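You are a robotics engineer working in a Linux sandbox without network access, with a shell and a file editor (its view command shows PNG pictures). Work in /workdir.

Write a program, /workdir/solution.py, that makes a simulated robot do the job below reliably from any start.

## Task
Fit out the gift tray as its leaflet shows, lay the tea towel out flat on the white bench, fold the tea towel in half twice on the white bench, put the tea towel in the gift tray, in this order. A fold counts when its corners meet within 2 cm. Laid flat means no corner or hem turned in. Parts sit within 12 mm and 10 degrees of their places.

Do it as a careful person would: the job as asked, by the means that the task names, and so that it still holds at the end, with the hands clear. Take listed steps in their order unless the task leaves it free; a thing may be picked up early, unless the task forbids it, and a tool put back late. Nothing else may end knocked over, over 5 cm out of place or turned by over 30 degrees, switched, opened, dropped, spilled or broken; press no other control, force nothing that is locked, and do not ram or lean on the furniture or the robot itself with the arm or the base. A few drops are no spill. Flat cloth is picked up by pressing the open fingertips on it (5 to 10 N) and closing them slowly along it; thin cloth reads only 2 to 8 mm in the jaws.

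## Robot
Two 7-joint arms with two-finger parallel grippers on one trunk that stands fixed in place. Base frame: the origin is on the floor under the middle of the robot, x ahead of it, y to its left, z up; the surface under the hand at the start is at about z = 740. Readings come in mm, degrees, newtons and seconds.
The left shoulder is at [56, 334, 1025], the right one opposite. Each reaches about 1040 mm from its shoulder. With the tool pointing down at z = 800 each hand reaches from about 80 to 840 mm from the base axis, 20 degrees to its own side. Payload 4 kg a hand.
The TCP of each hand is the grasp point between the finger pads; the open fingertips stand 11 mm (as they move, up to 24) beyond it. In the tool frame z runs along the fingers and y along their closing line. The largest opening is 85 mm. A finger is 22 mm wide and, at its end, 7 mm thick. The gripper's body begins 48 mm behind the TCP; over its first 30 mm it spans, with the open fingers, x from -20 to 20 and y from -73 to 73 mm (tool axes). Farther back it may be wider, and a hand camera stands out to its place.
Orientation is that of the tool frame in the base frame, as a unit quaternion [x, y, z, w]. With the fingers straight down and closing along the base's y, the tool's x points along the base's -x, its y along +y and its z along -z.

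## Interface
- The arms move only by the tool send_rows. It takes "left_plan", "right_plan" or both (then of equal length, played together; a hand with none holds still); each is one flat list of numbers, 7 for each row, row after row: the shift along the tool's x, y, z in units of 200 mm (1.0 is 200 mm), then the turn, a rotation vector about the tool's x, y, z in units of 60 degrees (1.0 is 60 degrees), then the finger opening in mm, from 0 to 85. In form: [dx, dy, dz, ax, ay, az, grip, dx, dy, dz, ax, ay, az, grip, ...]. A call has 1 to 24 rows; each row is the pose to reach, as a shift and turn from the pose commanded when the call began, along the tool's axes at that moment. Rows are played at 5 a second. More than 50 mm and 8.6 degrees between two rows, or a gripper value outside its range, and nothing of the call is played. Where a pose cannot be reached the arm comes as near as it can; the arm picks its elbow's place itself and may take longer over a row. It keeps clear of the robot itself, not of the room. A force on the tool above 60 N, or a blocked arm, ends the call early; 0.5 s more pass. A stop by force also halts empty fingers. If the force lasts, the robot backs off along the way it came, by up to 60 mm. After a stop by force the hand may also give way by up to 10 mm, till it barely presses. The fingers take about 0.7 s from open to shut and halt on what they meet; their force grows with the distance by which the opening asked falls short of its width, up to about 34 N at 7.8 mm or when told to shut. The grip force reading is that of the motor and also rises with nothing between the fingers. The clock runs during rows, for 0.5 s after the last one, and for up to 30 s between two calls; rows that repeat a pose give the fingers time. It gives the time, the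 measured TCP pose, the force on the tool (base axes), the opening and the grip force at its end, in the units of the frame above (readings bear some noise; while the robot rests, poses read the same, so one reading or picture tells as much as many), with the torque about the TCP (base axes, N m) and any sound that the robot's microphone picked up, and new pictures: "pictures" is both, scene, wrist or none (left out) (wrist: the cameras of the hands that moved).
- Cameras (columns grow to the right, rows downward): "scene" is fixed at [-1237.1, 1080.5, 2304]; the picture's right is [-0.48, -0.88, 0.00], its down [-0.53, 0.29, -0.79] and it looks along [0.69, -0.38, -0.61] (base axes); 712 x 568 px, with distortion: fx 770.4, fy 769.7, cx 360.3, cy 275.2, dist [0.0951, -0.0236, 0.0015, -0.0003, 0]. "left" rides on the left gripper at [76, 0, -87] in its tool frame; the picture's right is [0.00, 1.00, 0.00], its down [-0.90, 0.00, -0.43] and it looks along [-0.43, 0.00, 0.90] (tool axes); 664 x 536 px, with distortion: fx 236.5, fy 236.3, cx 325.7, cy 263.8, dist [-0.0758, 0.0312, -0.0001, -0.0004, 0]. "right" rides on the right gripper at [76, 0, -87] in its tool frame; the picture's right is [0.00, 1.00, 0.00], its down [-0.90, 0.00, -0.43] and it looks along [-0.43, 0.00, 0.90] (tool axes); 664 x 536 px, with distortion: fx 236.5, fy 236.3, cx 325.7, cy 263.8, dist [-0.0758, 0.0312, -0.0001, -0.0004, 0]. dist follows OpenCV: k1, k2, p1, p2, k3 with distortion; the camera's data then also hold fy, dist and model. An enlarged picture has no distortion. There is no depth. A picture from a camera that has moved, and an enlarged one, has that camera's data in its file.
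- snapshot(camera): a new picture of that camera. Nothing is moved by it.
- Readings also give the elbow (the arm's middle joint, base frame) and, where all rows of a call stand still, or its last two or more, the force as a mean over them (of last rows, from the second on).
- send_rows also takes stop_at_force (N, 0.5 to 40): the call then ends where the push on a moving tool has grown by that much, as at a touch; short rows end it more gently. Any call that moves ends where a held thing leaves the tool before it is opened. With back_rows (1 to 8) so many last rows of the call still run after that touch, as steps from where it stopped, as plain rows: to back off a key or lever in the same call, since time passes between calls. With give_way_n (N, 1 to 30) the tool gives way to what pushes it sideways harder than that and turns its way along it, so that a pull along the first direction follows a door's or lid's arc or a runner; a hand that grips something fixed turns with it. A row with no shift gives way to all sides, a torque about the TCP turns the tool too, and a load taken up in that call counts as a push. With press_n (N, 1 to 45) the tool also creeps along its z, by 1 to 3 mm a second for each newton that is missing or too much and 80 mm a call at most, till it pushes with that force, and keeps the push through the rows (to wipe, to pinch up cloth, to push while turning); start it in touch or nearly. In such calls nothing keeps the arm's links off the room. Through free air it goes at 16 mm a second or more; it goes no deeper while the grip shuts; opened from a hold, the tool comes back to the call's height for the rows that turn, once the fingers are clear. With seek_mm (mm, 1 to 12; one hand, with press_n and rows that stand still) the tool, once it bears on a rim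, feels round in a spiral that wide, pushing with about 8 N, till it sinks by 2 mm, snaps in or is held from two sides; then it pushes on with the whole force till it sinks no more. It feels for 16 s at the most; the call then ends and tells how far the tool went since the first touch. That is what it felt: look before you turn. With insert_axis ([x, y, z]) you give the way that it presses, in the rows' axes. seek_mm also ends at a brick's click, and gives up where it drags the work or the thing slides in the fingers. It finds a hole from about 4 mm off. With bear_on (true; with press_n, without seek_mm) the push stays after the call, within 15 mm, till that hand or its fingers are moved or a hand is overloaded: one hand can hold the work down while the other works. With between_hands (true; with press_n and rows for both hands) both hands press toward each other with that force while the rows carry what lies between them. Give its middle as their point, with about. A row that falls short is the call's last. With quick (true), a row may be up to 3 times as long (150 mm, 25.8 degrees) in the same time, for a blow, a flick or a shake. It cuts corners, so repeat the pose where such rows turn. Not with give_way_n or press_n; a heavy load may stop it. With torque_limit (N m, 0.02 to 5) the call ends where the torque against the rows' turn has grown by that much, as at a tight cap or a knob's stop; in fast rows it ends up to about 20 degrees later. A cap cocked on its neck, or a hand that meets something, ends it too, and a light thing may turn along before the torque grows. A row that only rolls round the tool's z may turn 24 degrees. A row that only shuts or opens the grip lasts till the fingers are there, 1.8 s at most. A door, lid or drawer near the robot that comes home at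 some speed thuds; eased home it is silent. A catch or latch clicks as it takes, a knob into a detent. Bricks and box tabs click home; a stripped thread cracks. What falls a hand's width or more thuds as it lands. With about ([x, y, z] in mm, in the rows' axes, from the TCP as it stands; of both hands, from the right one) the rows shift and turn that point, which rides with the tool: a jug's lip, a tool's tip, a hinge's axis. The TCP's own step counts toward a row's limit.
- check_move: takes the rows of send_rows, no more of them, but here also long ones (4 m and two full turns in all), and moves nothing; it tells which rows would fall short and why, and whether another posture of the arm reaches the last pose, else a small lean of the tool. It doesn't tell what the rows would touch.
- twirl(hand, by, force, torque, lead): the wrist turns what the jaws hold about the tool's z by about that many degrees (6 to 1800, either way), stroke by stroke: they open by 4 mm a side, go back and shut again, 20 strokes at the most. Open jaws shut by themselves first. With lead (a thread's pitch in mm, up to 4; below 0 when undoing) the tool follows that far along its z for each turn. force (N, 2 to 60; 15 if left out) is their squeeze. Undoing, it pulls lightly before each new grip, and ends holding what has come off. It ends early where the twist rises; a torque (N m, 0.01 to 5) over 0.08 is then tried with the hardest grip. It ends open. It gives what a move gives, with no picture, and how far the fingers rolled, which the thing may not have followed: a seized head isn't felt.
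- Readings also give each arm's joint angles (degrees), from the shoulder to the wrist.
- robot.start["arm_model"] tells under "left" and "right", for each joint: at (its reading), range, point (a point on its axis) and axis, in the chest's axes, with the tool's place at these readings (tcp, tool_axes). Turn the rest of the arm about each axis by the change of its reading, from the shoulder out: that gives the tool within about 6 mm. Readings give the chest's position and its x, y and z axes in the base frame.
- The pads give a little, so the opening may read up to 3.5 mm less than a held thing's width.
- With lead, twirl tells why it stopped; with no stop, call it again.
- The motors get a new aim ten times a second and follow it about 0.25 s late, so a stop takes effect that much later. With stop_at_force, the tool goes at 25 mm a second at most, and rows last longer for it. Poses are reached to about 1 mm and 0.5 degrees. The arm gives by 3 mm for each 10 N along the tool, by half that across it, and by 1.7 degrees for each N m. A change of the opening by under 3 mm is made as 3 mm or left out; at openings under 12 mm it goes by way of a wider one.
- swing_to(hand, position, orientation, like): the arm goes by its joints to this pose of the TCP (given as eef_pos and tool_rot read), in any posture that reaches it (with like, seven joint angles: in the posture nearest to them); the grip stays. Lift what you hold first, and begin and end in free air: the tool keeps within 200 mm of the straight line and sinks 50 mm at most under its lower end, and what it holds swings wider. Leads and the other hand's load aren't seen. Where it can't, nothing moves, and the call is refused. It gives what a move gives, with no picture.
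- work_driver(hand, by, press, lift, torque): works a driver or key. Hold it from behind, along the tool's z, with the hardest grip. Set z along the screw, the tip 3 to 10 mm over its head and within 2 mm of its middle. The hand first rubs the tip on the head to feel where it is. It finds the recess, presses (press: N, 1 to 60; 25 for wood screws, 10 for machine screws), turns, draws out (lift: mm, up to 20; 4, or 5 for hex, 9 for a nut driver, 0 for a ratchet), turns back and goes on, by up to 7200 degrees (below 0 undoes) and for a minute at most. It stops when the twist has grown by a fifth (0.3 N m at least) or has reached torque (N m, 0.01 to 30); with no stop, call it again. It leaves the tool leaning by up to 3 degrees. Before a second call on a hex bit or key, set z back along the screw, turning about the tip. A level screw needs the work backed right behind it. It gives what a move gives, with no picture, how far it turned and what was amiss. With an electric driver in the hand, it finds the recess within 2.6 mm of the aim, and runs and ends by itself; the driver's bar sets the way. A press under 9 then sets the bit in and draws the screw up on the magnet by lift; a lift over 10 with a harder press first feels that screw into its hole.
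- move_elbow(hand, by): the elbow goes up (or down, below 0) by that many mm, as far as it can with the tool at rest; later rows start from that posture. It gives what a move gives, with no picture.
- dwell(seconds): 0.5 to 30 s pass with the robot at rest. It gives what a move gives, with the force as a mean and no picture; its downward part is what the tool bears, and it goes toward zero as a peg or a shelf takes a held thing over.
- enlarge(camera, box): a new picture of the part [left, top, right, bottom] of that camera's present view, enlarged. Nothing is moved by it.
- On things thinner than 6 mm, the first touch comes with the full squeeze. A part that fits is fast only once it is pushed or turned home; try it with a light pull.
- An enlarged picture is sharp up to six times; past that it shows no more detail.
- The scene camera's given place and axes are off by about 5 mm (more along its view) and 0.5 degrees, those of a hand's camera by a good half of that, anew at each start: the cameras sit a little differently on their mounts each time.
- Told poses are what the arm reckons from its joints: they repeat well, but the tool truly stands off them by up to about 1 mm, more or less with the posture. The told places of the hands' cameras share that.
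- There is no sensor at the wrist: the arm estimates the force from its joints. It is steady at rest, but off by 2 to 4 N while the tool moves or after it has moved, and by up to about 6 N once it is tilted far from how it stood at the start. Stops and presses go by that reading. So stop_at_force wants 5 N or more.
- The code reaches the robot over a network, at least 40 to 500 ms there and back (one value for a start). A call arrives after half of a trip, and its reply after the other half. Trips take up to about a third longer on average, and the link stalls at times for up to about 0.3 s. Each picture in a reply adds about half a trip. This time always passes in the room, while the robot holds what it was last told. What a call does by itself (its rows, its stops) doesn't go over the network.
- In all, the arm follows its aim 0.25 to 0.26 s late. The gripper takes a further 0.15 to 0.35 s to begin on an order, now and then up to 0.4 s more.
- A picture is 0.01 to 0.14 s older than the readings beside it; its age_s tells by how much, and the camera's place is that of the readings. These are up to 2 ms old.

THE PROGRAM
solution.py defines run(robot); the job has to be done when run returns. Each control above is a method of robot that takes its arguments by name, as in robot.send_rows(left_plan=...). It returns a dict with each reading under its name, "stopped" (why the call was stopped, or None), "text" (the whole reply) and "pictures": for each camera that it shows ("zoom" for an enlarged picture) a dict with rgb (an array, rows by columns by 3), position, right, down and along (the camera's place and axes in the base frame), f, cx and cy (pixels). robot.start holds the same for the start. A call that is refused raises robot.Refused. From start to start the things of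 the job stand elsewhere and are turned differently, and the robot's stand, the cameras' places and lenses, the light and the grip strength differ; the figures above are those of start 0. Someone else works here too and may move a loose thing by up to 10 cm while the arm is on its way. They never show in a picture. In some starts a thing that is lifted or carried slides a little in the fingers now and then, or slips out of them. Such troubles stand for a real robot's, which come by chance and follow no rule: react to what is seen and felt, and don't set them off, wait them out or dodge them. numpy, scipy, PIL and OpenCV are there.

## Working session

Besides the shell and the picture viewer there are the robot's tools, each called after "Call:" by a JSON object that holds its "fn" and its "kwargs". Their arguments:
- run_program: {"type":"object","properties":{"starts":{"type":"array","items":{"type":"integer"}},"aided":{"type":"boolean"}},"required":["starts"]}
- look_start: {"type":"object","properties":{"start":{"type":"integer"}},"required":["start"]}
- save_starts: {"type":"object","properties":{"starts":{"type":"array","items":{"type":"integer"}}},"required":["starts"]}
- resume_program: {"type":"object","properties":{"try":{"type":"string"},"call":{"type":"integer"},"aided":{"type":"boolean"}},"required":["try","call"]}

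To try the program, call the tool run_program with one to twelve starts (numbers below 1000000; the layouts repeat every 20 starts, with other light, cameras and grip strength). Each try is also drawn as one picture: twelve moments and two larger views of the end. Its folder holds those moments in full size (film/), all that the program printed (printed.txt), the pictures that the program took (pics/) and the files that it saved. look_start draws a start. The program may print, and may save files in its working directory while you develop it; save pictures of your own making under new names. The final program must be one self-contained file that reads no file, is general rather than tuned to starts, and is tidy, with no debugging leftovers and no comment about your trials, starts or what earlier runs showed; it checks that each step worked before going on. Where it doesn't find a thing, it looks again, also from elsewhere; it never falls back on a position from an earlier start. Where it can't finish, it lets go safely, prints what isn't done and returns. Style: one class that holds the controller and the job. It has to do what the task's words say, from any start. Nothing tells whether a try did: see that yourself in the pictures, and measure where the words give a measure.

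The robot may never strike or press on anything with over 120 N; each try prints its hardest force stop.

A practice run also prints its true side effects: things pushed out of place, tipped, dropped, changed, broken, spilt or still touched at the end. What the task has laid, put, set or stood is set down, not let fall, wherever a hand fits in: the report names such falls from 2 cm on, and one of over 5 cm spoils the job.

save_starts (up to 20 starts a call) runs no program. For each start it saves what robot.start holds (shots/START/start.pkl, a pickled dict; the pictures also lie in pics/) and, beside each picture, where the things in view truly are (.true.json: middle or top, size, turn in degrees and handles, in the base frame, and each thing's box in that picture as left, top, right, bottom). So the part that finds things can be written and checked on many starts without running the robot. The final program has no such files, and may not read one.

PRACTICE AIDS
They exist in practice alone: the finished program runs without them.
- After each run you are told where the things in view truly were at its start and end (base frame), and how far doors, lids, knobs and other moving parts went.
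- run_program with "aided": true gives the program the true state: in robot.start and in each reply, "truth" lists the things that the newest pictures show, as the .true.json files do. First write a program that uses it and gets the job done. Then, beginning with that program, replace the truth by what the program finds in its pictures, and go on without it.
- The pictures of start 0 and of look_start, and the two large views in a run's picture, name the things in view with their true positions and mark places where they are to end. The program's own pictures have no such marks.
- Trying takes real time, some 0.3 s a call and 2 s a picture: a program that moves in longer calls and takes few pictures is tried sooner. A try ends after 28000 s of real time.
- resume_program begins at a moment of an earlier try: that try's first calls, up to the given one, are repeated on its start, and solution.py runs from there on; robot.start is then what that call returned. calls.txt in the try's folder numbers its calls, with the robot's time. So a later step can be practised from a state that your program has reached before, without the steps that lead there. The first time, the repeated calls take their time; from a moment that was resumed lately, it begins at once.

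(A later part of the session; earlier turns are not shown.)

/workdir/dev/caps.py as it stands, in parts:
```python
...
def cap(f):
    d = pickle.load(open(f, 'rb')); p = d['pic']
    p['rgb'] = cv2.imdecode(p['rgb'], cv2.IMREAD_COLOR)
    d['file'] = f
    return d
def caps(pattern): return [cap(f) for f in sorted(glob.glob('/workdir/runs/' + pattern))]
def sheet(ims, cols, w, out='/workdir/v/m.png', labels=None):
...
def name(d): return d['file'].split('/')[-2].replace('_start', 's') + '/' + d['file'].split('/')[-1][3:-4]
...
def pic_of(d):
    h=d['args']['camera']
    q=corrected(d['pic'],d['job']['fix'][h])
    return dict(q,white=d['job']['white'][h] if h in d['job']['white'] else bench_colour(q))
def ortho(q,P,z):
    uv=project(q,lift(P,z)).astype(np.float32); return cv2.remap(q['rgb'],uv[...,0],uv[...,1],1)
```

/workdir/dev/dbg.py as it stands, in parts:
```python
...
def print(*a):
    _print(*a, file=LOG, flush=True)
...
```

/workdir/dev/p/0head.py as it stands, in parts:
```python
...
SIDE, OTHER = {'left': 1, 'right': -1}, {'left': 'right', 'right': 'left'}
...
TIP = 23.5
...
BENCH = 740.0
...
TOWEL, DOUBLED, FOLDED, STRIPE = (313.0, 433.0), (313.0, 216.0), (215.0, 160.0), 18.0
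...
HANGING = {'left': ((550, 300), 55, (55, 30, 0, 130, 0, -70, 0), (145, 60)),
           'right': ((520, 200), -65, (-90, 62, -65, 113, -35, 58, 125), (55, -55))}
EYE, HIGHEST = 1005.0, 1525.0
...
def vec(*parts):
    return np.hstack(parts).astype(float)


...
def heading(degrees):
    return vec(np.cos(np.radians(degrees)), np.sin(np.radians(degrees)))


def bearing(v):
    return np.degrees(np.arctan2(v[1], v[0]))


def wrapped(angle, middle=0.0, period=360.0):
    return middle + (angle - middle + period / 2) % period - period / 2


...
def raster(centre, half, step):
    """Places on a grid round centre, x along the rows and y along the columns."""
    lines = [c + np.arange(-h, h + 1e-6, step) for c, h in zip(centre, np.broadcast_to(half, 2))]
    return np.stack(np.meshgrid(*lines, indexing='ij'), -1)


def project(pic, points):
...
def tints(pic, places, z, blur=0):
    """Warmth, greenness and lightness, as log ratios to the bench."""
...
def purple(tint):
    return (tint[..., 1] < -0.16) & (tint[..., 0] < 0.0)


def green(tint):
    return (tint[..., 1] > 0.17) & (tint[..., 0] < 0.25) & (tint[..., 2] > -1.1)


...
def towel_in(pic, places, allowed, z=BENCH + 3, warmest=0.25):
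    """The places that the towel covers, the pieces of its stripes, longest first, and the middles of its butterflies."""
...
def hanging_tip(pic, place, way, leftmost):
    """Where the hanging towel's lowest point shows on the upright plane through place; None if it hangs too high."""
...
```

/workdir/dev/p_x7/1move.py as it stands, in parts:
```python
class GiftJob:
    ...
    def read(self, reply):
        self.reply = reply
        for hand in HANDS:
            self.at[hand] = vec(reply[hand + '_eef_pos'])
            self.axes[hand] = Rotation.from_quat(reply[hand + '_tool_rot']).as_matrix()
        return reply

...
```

View /workdir/v/m2.png

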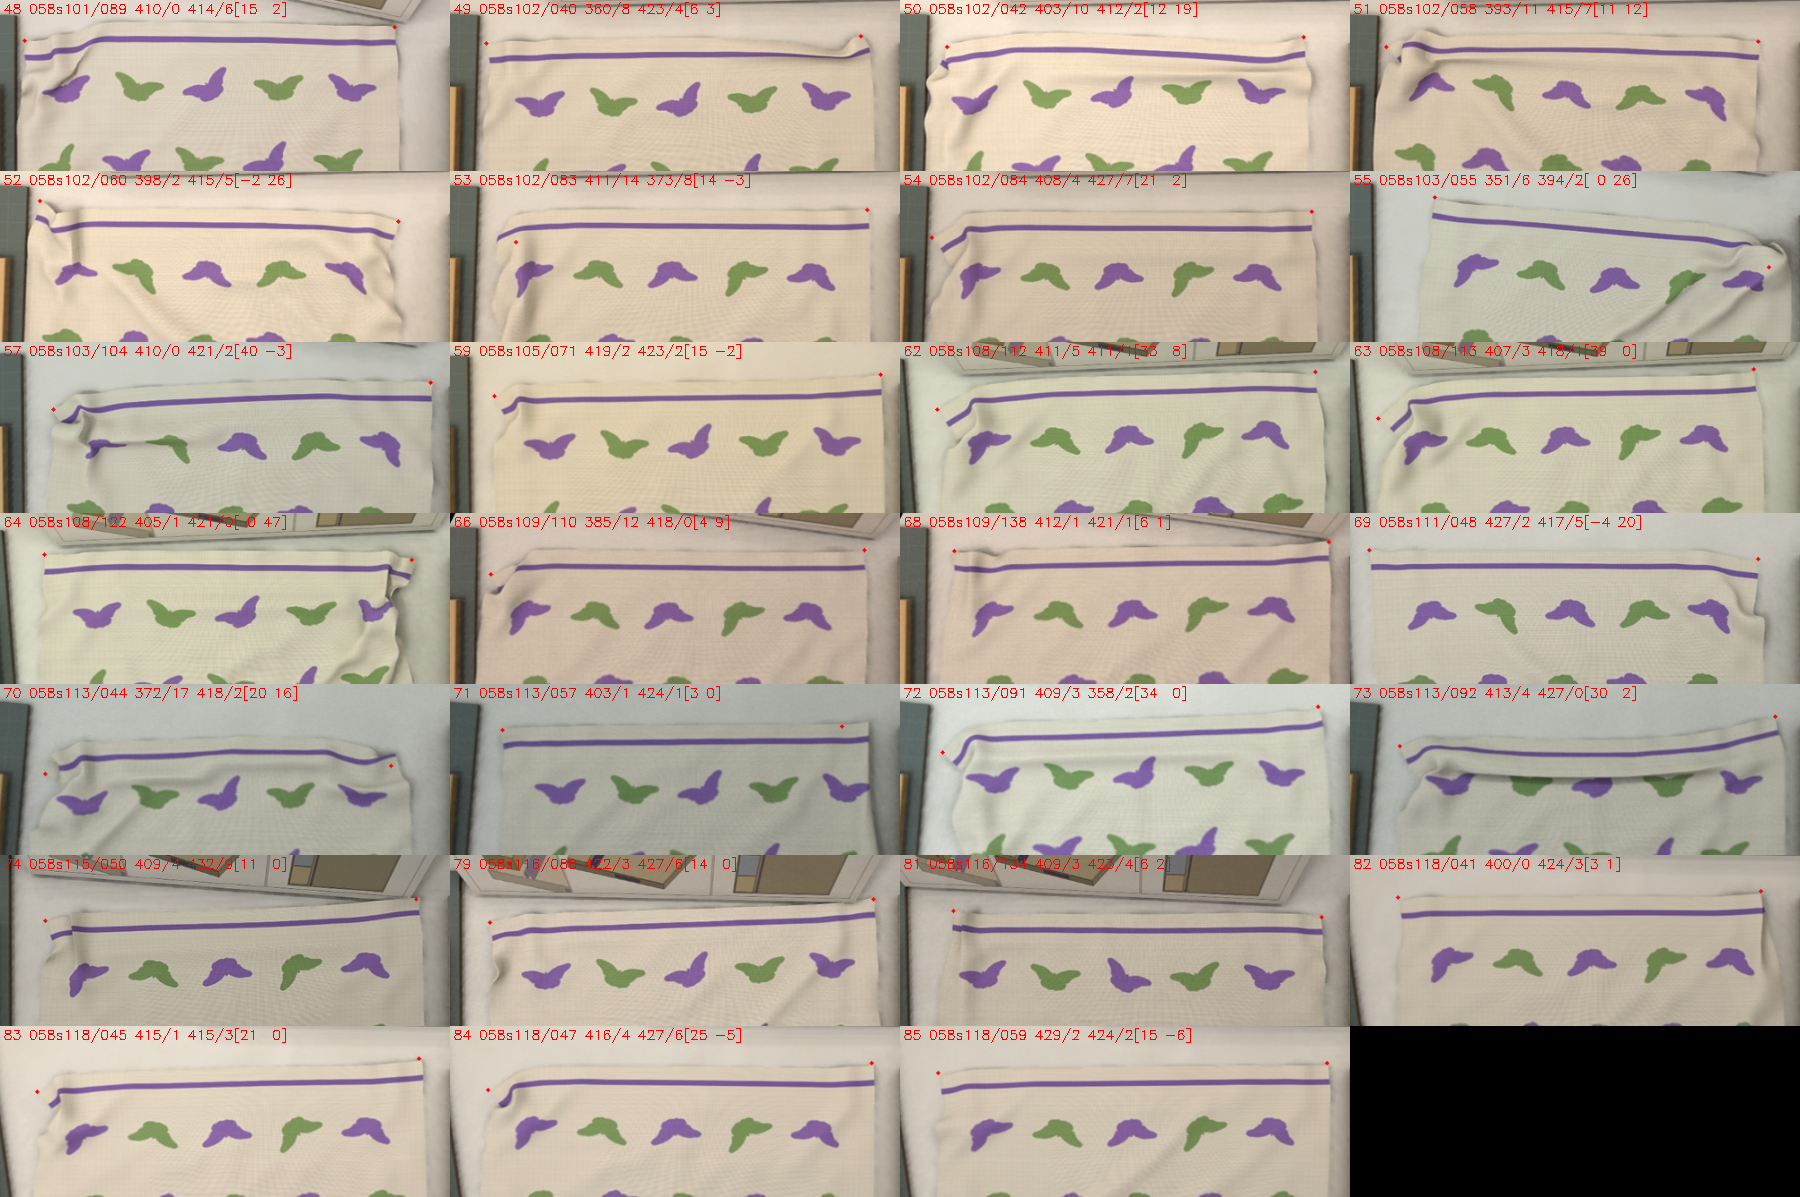

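```bash
cd /workdir/dev; cat > v5.py <<'E'
from caps import *
import sys
D=[d for d in caps('058_*/cap*open*') if d['args']['camera']=='left']
ims=[];lab=[]
for d in D:
    q=pic_of(d); c=np.array(d['truth']['tea towel']['own_corners']); j=d['job']; im=q['rgb'].copy()
    for k,p in enumerate(project(q,c[j['layers']])): cv2.circle(im,(int(p[0]),int(p[1])),3,[(255,0,0),(0,160,0),(0,0,255),(0,0,0)][k],-1)
    ims.append(im); lab.append(name(d)[3:-5]+' '+str((c[j['layers'][1:],1]-c[j['layers'][0],1]).astype(int)))
sheet(ims,4,440,labels=lab); print(im.shape)
E
python3 v5.py
```

```text
(536, 664, 3)
```

View /workdir/v/m.png

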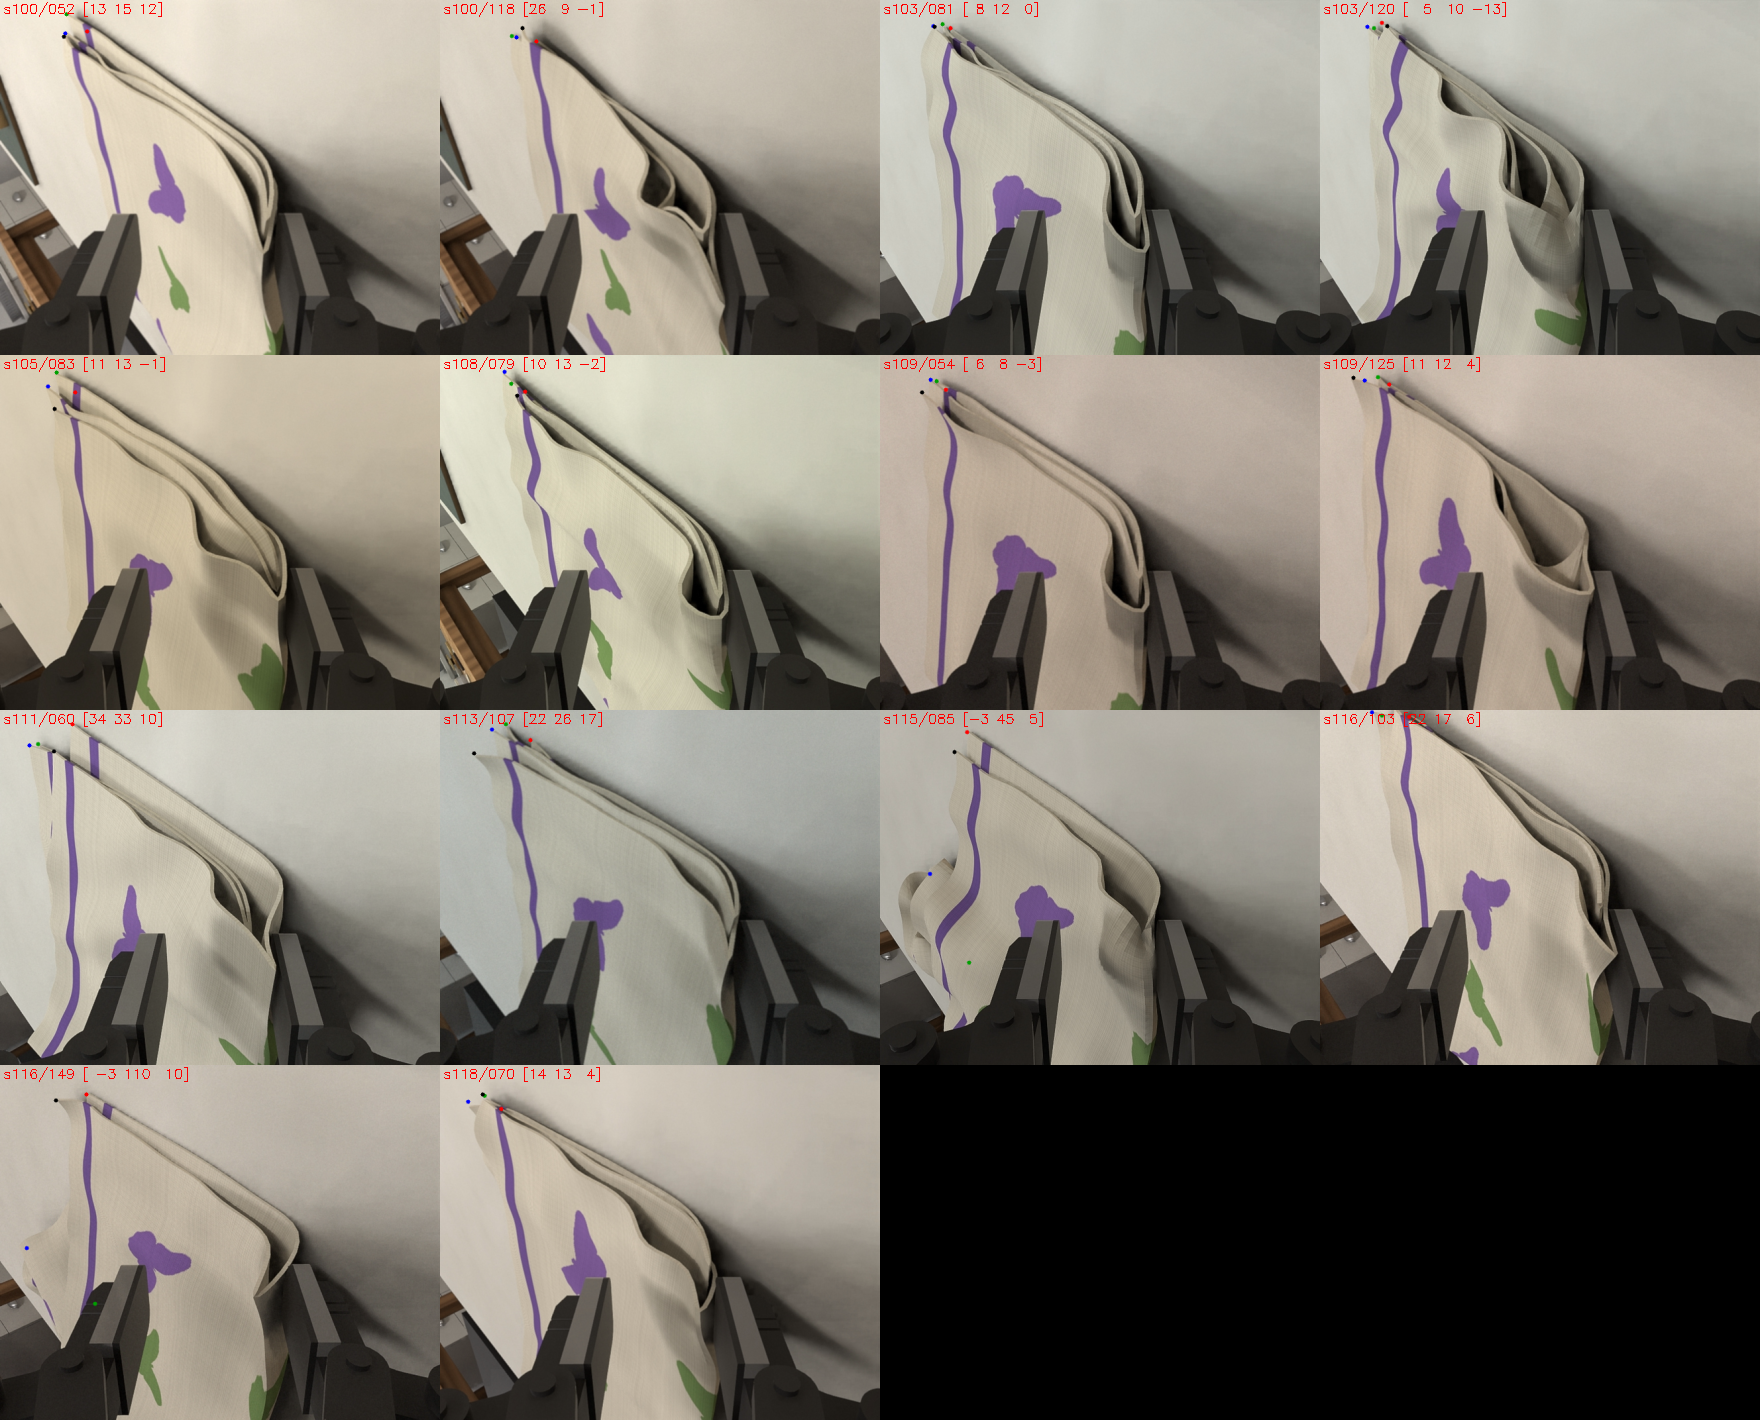

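```bash
cd /workdir/dev; cat > v2.py <<'E'
from caps import *
import sys
def sidelaps(pic, place, turn):
    local = raster((0, 0), (185, 60), 1)
    tint = tints(pic, place + local @ (heading(turn), heading(turn + 90)), BENCH + 3, 0.8)
    cream, found = tint[..., 0] + 0.7 * tint[..., 1], []
    for half in (slice(270, None), slice(100, None, -1)):
        stripe = purple(tint[half]) & (tint[half][..., 2] > -1.3)
        hem = np.flatnonzero(stripe.sum(0) > 3).max(initial=0)
        band = slice(max(hem - 28, 0), hem - 13)
        rows = np.flatnonzero(stripe[:, band].mean(1) > 0.3) if hem > 28 else []
        if not len(rows):
            found.append((0, 99)); continue
        middle = int(np.median(rows))
        fall = ndimage.gaussian_filter1d(np.nan_to_num(np.nanmedian(cream[half][:, band], 1)), 1.5, order=1)
        bright = ndimage.minimum_filter1d(np.nanmedian(tint[half][:, band, 2], 1), 9) > -0.7
        found.append((138.5 - 85 - middle, np.argmin((fall * bright)[middle + 10:middle + 46]) + 10 - STRIPE))
    return np.array(found).T
if __name__=='__main__':
  import warnings; warnings.simplefilter('ignore')
  for d in caps('05[6-8]_*/cap*drawnin*'):
    q=pic_of(d); c=np.array(d['truth']['tea towel']['own_corners']); j=d['job']; at=j['at']['left']+TIP*j['axes']['left'][:,2]
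    turn=wrapped(bearing(j['axes']['left'][:,1]),0,180); A=np.array([heading(turn),heading(turn+90)])
    L=(c[:,:2]-at[:2])@A.T
    far=np.argsort(-L[:,0])[:2]; nr=np.argsort(-L[:,0])[2:]; U=j['two'][0]
    tf=[L[k,0] for k in far if k not in U][0]-[L[k,0] for k in far if k in U][0]; tn=[L[k,0] for k in nr if k in U][0]-[L[k,0] for k in nr if k not in U][0]
    r=sidelaps(q,at[:2],turn)
    print(name(d)[:11].ljust(12),'true far %3d near %3d'%(tf,tn),'est',r[1].astype(int),'drawn',r[0].astype(int),'true %d %d'%(156.5-max(L[list(U),0]),156.5+min(L[list(U),0])),'edge %d'%(j['edge']-at[0]))
E
python3 v2.py
```

```text
056s60/036_  true far   5 near   3 est [5 6] drawn [19 15] true 22 20 edge -170
056s61/094_  true far  -3 near   3 est [ 7 -2] drawn [13 15] true 15 20 edge -171
056s61/116_  true far   5 near  16 est [ 1 14] drawn [18 32] true 22 39 edge -169
056s65/038_  true far  10 near   1 est [7 1] drawn [28 21] true 32 21 edge -165
056s68/078_  true far  -2 near  11 est [1 7] drawn [12 35] true 16 39 edge -172
056s70/031_  true far  -2 near  13 est [ 0 10] drawn [13 41] true 17 44 edge -171
056s70/060_  true far  -1 near  15 est [ 2 15] drawn [14 33] true 16 37 edge -164
056s71/029_  true far   5 near  -4 est [5 2] drawn [22 13] true 22 15 edge -170
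056s72/096_  true far  14 near  -3 est [2 1] drawn [22 29] true 35 32 edge -166
056s73/070_  true far  18 near -10 est [15  0] drawn [35 15] true 37 16 edge -166
056s76/048_  true far  24 near -18 est [17 -3] drawn [26 12] true 32 15 edge -167
056s76/049_  true far  20 near -21 est [15 -1] drawn [32 31] true 39 35 edge -168
057s41/068_  true far   9 near   5 est [ 9 11] drawn [28 32] true 31 41 edge -168
057s45/053_  true far  -1 near  11 est [ 5 10] drawn [12 40] true 18 45 edge -178
057s45/087_  true far   5 near  -4 est [5 0] drawn [30 14] true 35 15 edge -169
057s46/049_  true far  13 near  10 est [13  4] drawn [35 27] true 38 32 edge -172
057s49/069_  true far   7 near  15 est [10  6] drawn [30 21] true 33 34 edge -162
057s51/042_  true far  11 near   8 est [7 7] drawn [24 30] true 27 31 edge -167
057s51/093_  true far  -2 near   8 est [3 3] drawn [15 33] true 16 41 edge -168
057s54/041_  true far  21 near -17 est [19 -3] drawn [36 13] true 41 17 edge -170
057s54/061_  true far  16 near -18 est [15  6] drawn [40 14] true 45 16 edge -167
057s59/060_  true far   9 near  -1 est [10  0] drawn [33 16] true 37 16 edge -169
057s59/094_  true far  14 near  -3 est [0 1] drawn [26 14] true 43 16 edge -165
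058s100/050  true far   6 near  -4 est [4 1] drawn [31  9] true 35 14 edge -172
058s100/114  true far  17 near   0 est [11  0] drawn [30 16] true 39 20 edge -176
058s100/115  true far  15 near   0 est [12  0] drawn [27 20] true 34 25 edge -176
058s100/116  true far  18 near  -2 est [14 -1] drawn [31 28] true 39 34 edge -176
058s100/149  true far   7 near  -3 est [5 6] drawn [22 14] true 26 14 edge -166
058s102/097  true far  15 near   7 est [5 0] drawn [22 26] true 32 34 edge -173
058s103/079  true far  -4 near   3 est [4 6] drawn [14 32] true 16 37 edge -169
058s103/118  true far  -2 near  16 est [ 2 11] drawn [16 29] true 16 34 edge -165
058s105/081  true far   8 near   5 est [6 1] drawn [22 18] true 24 23 edge -178
058s105/139  true far   6 near   6 est [6 4] drawn [22 21] true 26 25 edge -173
058s108/077  true far  -3 near   5 est [1 2] drawn [14 30] true 16 36 edge -177
058s109/052  true far  -4 near   3 est [6 1] drawn [14 31] true 16 36 edge -168
058s109/123  true far   3 near  -1 est [3 4] drawn [29 14] true 30 18 edge -171
058s111/058  true far  16 near  15 est [11 14] drawn [31 29] true 34 32 edge -168
058s113/070  true far   5 near  -1 est [8 5] drawn [21 12] true 27 16 edge -168
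058s113/105  true far  24 near   1 est [2 8] drawn [36 14] true 44 18 edge -176
058s115/083  true far  13 near   7 est [10  8] drawn [31 21] true 35 22 edge -165
058s116/057  true far  -2 near  18 est [ 2 18] drawn [31 21] true 34 24 edge -159
058s116/101  true far  19 near   0 est [16  2] drawn [39 27] true 46 31 edge -177
058s116/147  true far   3 near  13 est [ 1 11] drawn [29 18] true 35 22 edge -161
058s118/068  true far   6 near  -1 est [9 9] drawn [22 11] true 23 18 edge -173
058s118/129  true far   5 near   1 est [5 1] drawn [19 19] true 22 27 edge -169
```

```bash
cd /workdir/dev; python3 - <<'E'
s=open('v2.py').read()
s=s.replace("middle = int(np.median(rows))","middle = rows[0] + 3").replace("band = slice(max(hem - 28, 0), hem - 13)","band = slice(max(hem - 30, 0), hem - 15)")
open('v2.py','w').write(s)
E
python3 v2.py | awk '{print}' | cut -c1-90; cat > v6.py <<'E'
from caps import *
def old(pic, place, way, leftmost): return hanging_tip(pic, place, way, leftmost)
def new(pic, place, way, leftmost):
    aside, z = np.moveaxis(raster((leftmost / 2 - 70, EYE + 38), (leftmost / 2 + 70, 34), 1), -1, 0)
    places = place + aside[..., None] * heading(way + 90)
    tint = tints(pic, places, z, 1.2)
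    cream, dyed = tint[..., 0] + 0.7 * tint[..., 1], purple(tint) | green(tint)
    labels, _ = ndimage.label(ndimage.binary_opening((cream > np.nanpercentile(cream, 30) + 0.07) | dyed, np.ones((2, 2))))
    background = np.setdiff1d(labels[-1], labels[dyed])
    cloth = np.isin(labels, np.setdiff1d(labels[:, -1], vec(background, 0)))
    if cloth.sum() < 60:
        return None
    lowest = z[cloth].min()
    lobes, _ = ndimage.label(cloth & (z < lowest + 10))
    return vec(places[lobes == lobes[cloth & (z == lowest)][0]].mean(0), lowest)
n=0
for f in sorted(glob.glob('/workdir/runs/05[78]_*/cap*lowest*')):
    d=cap(f); q=pic_of(d); hand=d['args']['camera']; place,way,_,asides=HANGING[OTHER[hand]]; place=vec(place)
    a=(q['position'][:2]-place)@heading(way+90); lm=(min(asides,key=lambda s:abs(s-a))-15) if hand=='right' else 140
    o,w=old(q,place,way,lm),new(q,place,way,lm); n+=1
    if (o is None)!=(w is None) or o is not None and np.abs(o-w).max()>2:
        c=np.array(d['truth']['tea towel']['own_corners']); print(name(d),hand,o,w,'true',c[np.argmin(c[:,2])])
print(n)
E
python3 v6.py
```

```text
056s60/036_  true far   5 near   3 est [6 6] drawn [19 15] true 22 20 edge -170
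056s61/094_  true far  -3 near   3 est [ 7 -1] drawn [13 15] true 15 20 edge -171
056s61/116_  true far   5 near  16 est [ 1 14] drawn [18 32] true 22 39 edge -169
056s65/038_  true far  10 near   1 est [8 1] drawn [29 21] true 32 21 edge -165
056s68/078_  true far  -2 near  11 est [2 7] drawn [13 35] true 16 39 edge -172
056s70/031_  true far  -2 near  13 est [ 0 10] drawn [13 41] true 17 44 edge -171
056s70/060_  true far  -1 near  15 est [ 2 15] drawn [14 33] true 16 37 edge -164
056s71/029_  true far   5 near  -4 est [5 3] drawn [22 14] true 22 15 edge -170
056s72/096_  true far  14 near  -3 est [3 1] drawn [23 29] true 35 32 edge -166
056s73/070_  true far  18 near -10 est [15 -1] drawn [35 14] true 37 16 edge -166
056s76/048_  true far  24 near -18 est [18 -4] drawn [26 11] true 32 15 edge -167
056s76/049_  true far  20 near -21 est [16 -2] drawn [33 30] true 39 35 edge -168
057s41/068_  true far   9 near   5 est [ 9 12] drawn [28 32] true 31 41 edge -168
057s45/053_  true far  -1 near  11 est [5 9] drawn [13 39] true 18 45 edge -178
057s45/087_  true far   5 near  -4 est [5 0] drawn [30 14] true 35 15 edge -169
057s46/049_  true far  13 near  10 est [14  5] drawn [36 27] true 38 32 edge -172
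057s49/069_  true far   7 near  15 est [11  3] drawn [31 18] true 33 34 edge -162
057s51/042_  true far  11 near   8 est [7 8] drawn [24 30] true 27 31 edge -167
057s51/093_  true far  -2 near   8 est [4 3] drawn [16 33] true 16 41 edge -168
057s54/041_  true far  21 near -17 est [18 -3] drawn [36 13] true 41 17 edge -170
057s54/061_  true far  16 near -18 est [15  6] drawn [40 14] true 45 16 edge -167
057s59/060_  true far   9 near  -1 est [9 0] drawn [32 16] true 37 16 edge -169
057s59/094_  true far  14 near  -3 est [0 0] drawn [26 13] true 43 16 edge -165
058s100/050  true far   6 near  -4 est [4 2] drawn [31 10] true 35 14 edge -172
058s100/114  true far  17 near   0 est [12  1] drawn [30 16] true 39 20 edge -176
058s100/115  true far  15 near   0 est [12  1] drawn [27 20] true 34 25 edge -176
058s100/116  true far  18 near  -2 est [14 -1] drawn [31 27] true 39 34 edge -176
058s100/149  true far   7 near  -3 est [5 6] drawn [22 14] true 26 14 edge -166
058s102/097  true far  15 near   7 est [3 0] drawn [21 26] true 32 34 edge -173
058s103/079  true far  -4 near   3 est [4 5] drawn [14 32] true 16 37 edge -169
058s103/118  true far  -2 near  16 est [ 1 11] drawn [15 29] true 16 34 edge -165
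058s105/081  true far   8 near   5 est [6 0] drawn [22 17] true 24 23 edge -178
058s105/139  true far   6 near   6 est [5 5] drawn [22 22] true 26 25 edge -173
058s108/077  true far  -3 near   5 est [3 2] drawn [16 30] true 16 36 edge -177
058s109/052  true far  -4 near   3 est [6 3] drawn [14 32] true 16 36 edge -168
058s109/123  true far   3 near  -1 est [3 3] drawn [29 14] true 30 18 edge -171
058s111/058  true far  16 near  15 est [11 14] drawn [31 29] true 34 32 edge -168
058s113/070  true far   5 near  -1 est [7 5] drawn [21 12] true 27 16 edge -168
058s113/105  true far  24 near   1 est [3 8] drawn [37 14] true 44 18 edge -176
058s115/083  true far  13 near   7 est [11  8] drawn [31 21] true 35 22 edge -165
058s116/057  true far  -2 near  18 est [ 2 18] drawn [31 21] true 34 24 edge -159
058s116/101  true far  19 near   0 est [15  3] drawn [38 27] true 46 31 edge -177
058s116/147  true far   3 near  13 est [ 2 11] drawn [30 18] true 35 22 edge -161
058s118/068  true far   6 near  -1 est [ 9 11] drawn [22 12] true 23 18 edge -173
058s118/129  true far   5 near   1 est [6 2] drawn [20 19] true 22 27 edge -169
057s41/056_lowestpoint right [ 516.9  323.1 1045. ] [ 563.1  290.8 1058. ] true [ 511.  338. 1039.]
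057s45/037_lowestpoint right [ 443.9  374.3 1010. ] [ 629.1  244.6 1051. ] true [ 567.  227. 1042.]
057s45/038_lowestpoint right [ 444.3  374.  1009. ] None true [ 568.  228. 1087.]
057s45/040_lowestpoint right [ 444.3  374.  1009. ] None true [ 566.  227. 1072.]
057s45/041_lowestpoint right [ 444.2  374.1 1009. ] None true [ 567.  227. 1117.]
057s45/042_lowestpoint right [ 443.9  374.3 1009. ] None true [ 569.  227. 1163.]
057s45/069_lowestpoint right [ 443.9  374.3 1009. ] [ 564.1  290.1 1028. ] true [ 522.  267. 1023.]
057s45/070_lowestpoint right [ 444.   374.2 1009. ] None true [ 518.  272. 1068.]
057s45/073_lowestpoint right [ 444.3  374.  1009. ] [ 562.8  291.  1031. ] true [ 518.  266. 1026.]
057s45/076_lowestpoint right [ 444.3  374.  1009. ] [ 562.1  291.5 1039. ] true [ 518.  267. 1033.]
057s45/077_lowestpoint right [ 444.2  374.1 1009. ] None true [ 516.  272. 1078.]
057s46/077_lowestpoint right [ 579.8  279.1 1009. ] [ 516.6  323.4 1026. ] true [438. 264. 977.]
057s49/044_lowestpoint right [ 549.4  300.4 1021. ] [ 551.   299.3 1045. ] true [ 603.  315. 1017.]
057s51/034_lowestpoint right [ 516.7  323.3 1055. ] None true [ 516.  348. 1047.]
057s51/068_lowestpoint right [ 530.1  314.  1061. ] None true [ 472.  280. 1029.]
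057s54/049_lowestpoint right [ 538.4  308.1 1020. ] [ 545.8  302.9 1028. ] true [ 550.  323. 1019.]
057s59/087_lowestpoint right [ 518.2  322.2 1027. ] [ 515.3  324.3 1053. ] true [ 477.  270. 1020.]
058s100/075_lowestpoint right [ 552.9  297.9 1034. ] [ 561.1  292.2 1051. ] true [ 496.  292. 1025.]
058s100/087_lowestpoint right [ 515.9  323.9 1037. ] [ 528.1  315.3 1066. ] true [ 493.  309. 1027.]
058s100/097_lowestpoint right [ 532.8  312.1 1027. ] None true [ 486.  268. 1000.]
058s100/132_lowestpoint right [ 574.7  282.7 1033. ] [ 578.2  280.3 1067. ] true [ 589.  291. 1038.]
058s101/045_lowestpoint right [ 526.1  316.7 1043. ] None true [ 474.  323. 1050.]
058s102/035_lowestpoint right [ 515.3  324.3 1035. ] [ 515.7  324.  1054. ] true [ 519.  332. 1034.]
058s105/167_lowestpoint right [ 540.6  306.6 1029. ] [ 545.6  303.1 1037. ] true [ 578.  346. 1032.]
058s108/045_lowestpoint right [ 569.5  286.4 1015. ] None true [ 565.  286. 1013.]
058s109/105_lowestpoint right [ 515.1  324.5 1029. ] [ 515.5  324.2 1051. ] true [ 533.  353. 1028.]
058s111/037_lowestpoint right [ 444.2  374.1 1009. ] None true [ 556.  307. 1081.]
058s111/038_lowestpoint right [ 443.9  374.3 1014. ] None true [ 555.  309. 1112.]
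058s111/041_lowestpoint right [ 444.3  374.  1009. ] [ 546.3  302.6 1052. ] true [ 556.  307. 1052.]
058s111/065_lowestpoint right [ 443.9  374.3 1009. ] None true [ 567.  271. 1202.]
058s111/066_lowestpoint right [ 444.3  374.  1009. ] None true [ 567.  270. 1246.]
058s111/067_lowestpoint right [ 443.9  374.3 1009. ] None true [ 569.  270. 1277.]
058s111/073_lowestpoint right [ 443.9  374.3 1009. ] [ 579.3  279.5 1040. ] true [ 567.  270. 1037.]
058s111/078_lowestpoint right [ 444.1  374.1 1009. ] None true [ 463.  312. 1195.]
058s111/080_lowestpoint right [ 444.3  374.  1009. ] None true [ 463.  312. 1180.]
058s111/081_lowestpoint right [ 443.9  374.3 1009. ] None true [ 462.  312. 1226.]
058s111/082_lowestpoint right [ 443.9  374.3 1009. ] None true [ 463.  311. 1270.]
058s111/087_lowestpoint right [ 526.3  316.6 1039. ] None true [ 462.  311. 1053.]
058s111/089_lowestpoint right [ 443.9  374.3 1009. ] None true [ 583.  255. 1239.]
058s111/090_lowestpoint right [ 444.   374.2 1009. ] None true [ 582.  256. 1283.]
058s111/091_lowestpoint right [ 443.9  374.3 1009. ] None true [ 583.  255. 1314.]
058s111/098_lowestpoint right [ 444.3  374.  1009. ] [ 558.1  294.3 1041. ] true [ 583.  255. 1043.]
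058s111/100_lowestpoint right [ 443.9  374.3 1009. ] None true [ 576.  302. 1218.]
058s111/101_lowestpoint right [ 443.9  374.3 1009. ] None true [ 576.  302. 1263.]
058s111/102_lowestpoint right [ 444.3  374.  1009. ] None true [ 575.  302. 1294.]
058s111/109_lowestpoint right [ 444.   374.2 1009. ] [ 554.1  297.1 1036. ] true [ 576.  304. 1029.]
058s111/111_lowestpoint right [ 444.3  374.  1009. ] None true [ 585.  277. 1252.]
058s111/112_lowestpoint right [ 443.9  374.3 1009. ] None true [ 585.  276. 1296.]
058s111/113_lowestpoint right [ 443.9  374.3 1015. ] None true [ 585.  276. 1326.]
058s111/120_lowestpoint right [ 443.9  374.3 1009. ] [ 591.2  271.1 1026. ] true [ 584.  275. 1026.]
058s111/122_lowestpoint right [ 444.2  374.1 1009. ] None true [ 585.  254. 1249.]
058s111/123_lowestpoint right [ 443.9  374.3 1009. ] None true [ 586.  254. 1294.]
058s111/124_lowestpoint right [ 443.9  374.3 1009. ] None true [ 584.  254. 1322.]
058s111/131_lowestpoint right [ 443.9  374.3 1009. ] [ 579.6  279.3 1023. ] true [ 584.  254. 1023.]
058s111/133_lowestpoint right [ 444.1  374.1 1009. ] None true [ 475.  378. 1204.]
058s111/134_lowestpoint right [ 444.   374.2 1009. ] None true [ 474.  377. 1249.]
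058s111/136_lowestpoint right [ 444.6  373.8 1009. ] None true [ 473.  376. 1220.]
058s111/137_lowestpoint right [ 443.9  374.3 1009. ] None true [ 472.  376. 1265.]
058s111/142_lowestpoint right [ 523.1  318.9 1022. ] None true [ 473.  377. 1025.]
058s111/146_lowestpoint right [ 444.3  374.  1009. ] [ 515.2  324.3 1066. ] true [ 512.  281. 1066.]
058s111/148_lowestpoint right [ 443.9  374.3 1021. ] [ 525.6  317.1 1050. ] true [ 512.  281. 1051.]
058s111/149_lowestpoint right [ 444.3  374.  1009. ] None true [ 513.  281. 1096.]
058s111/150_lowestpoint right [ 445.1  373.4 1009. ] None true [ 512.  282. 1141.]
058s111/151_lowestpoint right [ 444.3  374.  1009. ] None true [ 512.  281. 1186.]
058s111/153_lowestpoint right [ 444.4  373.9 1009. ] None true [ 513.  281. 1171.]
058s111/155_lowestpoint right [ 443.9  374.3 1009. ] None true [ 535.  329. 1096.]
058s111/157_lowestpoint right [ 444.1  374.2 1009. ] [ 504.4  331.9 1071. ] true [ 539.  326. 1081.]
058s111/158_lowestpoint right [ 444.3  374.  1009. ] None true [ 538.  327. 1126.]
058s111/159_lowestpoint right [ 444.1  374.2 1009. ] None true [ 536.  327. 1170.]
058s111/162_lowestpoint right [ 529.8  314.1 1048. ] None true [ 537.  326. 1050.]
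058s111/163_lowestpoint right [ 444.1  374.2 1013. ] [ 523.8  318.3 1048. ] true [ 536.  326. 1050.]
058s111/164_lowestpoint right [ 529.7  314.2 1048. ] None true [ 537.  326. 1050.]
058s111/166_lowestpoint right [ 443.9  374.3 1040. ] [ 547.2  302.  1042. ] true [ 513.  277. 1036.]
058s111/168_lowestpoint right [ 444.2  374.1 1009. ] [ 547.3  301.9 1042. ] true [ 513.  277. 1036.]
058s111/170_lowestpoint right [ 443.9  374.3 1009. ] [ 547.3  301.9 1042. ] true [ 513.  277. 1036.]
058s111/172_lowestpoint right [ 443.9  374.3 1009. ] [ 547.3  301.9 1042. ] true [ 513.  277. 1036.]
058s113/083_lowestpoint right [ 543.1  304.8 1035. ] None true [ 609.  367. 1040.]
058s115/061_lowestpoint right [ 521.5  320.  1033. ] [ 559.8  293.2 1046. ] true [ 555.  370. 1036.]
058s115/102_lowestpoint right [ 531.2  313.1 1009. ] None true [327. 223. 931.]
058s116/124_lowestpoint right [ 526.6  316.4 1044. ] None true [ 473.  319. 1050.]
058s118/094_lowestpoint right [ 520.2  320.9 1051. ] None true [ 503.  333. 1042.]
837
```

```bash
cd /workdir/dev; python3 - <<'E'
s=open('v6.py').read()
s=s.replace("""    background = np.setdiff1d(labels[-1], labels[dyed])
    cloth = np.isin(labels, np.setdiff1d(labels[:, -1], vec(background, 0)))""","""    cloth = np.isin(labels, np.intersect1d(labels[:, -1], labels[:-14])) & (labels > 0)""")
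open('v6.py','w').write(s)
E
python3 v6.py | grep -v "\[ 44[345]" ; python3 v6.py | grep -c "\[ 44[345]"; python3 v6.py | grep  "\] \[ 44[345]"
```

```text
058s101/040_lowestpoint right [ 516.   323.8 1062. ] [ 523.8  318.4 1068. ] true [ 457.  274. 1036.]
058s105/036_lowestpoint right [ 446.4  372.6 1069. ] None true [ 499.  240. 1084.]
058s105/037_lowestpoint right [ 446.4  372.6 1068. ] [ 589.4  272.4 1069. ] true [ 499.  241. 1050.]
058s105/157_lowestpoint right [ 446.4  372.6 1071. ] None true [ 569.  298. 1109.]
058s113/034_lowestpoint right [ 520.9  320.4 1064. ] None true [ 497.  304. 1036.]
837
56
```

```bash
cd /workdir/dev; cat > v7.py <<'E'
from caps import *
import sys
D=[d for d in caps('058_*/cap*open*') if d['args']['camera']=='left']
ims=[];lab=[]
for d in D:
    q=pic_of(d); c=np.array(d['truth']['tea towel']['own_corners']); j=d['job']; at=j['at']['left']+TIP*j['axes']['left'][:,2]
    P=raster(at[:2]+(-40,160),(90,150),1.0); im=ortho(q,P,746).copy()
    cloth,st,_=towel_in(q,P,np.ones(P.shape[:2],bool),BENCH+6)
    m=np.zeros(P.shape[:2],bool)
    if len(cloth): m[tuple(np.round(cloth-P[0,0]).astype(int).T)]=1
    im[m&~ndimage.binary_erosion(m)]=(255,128,0)
    for k,p in enumerate(c[j['layers'],:2]-P[0,0]): cv2.circle(im,(int(p[1]),int(p[0])),2,[(255,0,0),(0,160,0),(0,0,255),(0,0,0)][k],-1)
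    ims.append(im[::-1]); lab.append(name(d)[3:-5]+' '+str((c[j['layers'][1:],1]-c[j['layers'][0],1]).astype(int)))
sheet(ims,4,400,labels=lab); print(im.shape)
E
python3 v7.py
```

```text
(181, 301, 3)
```

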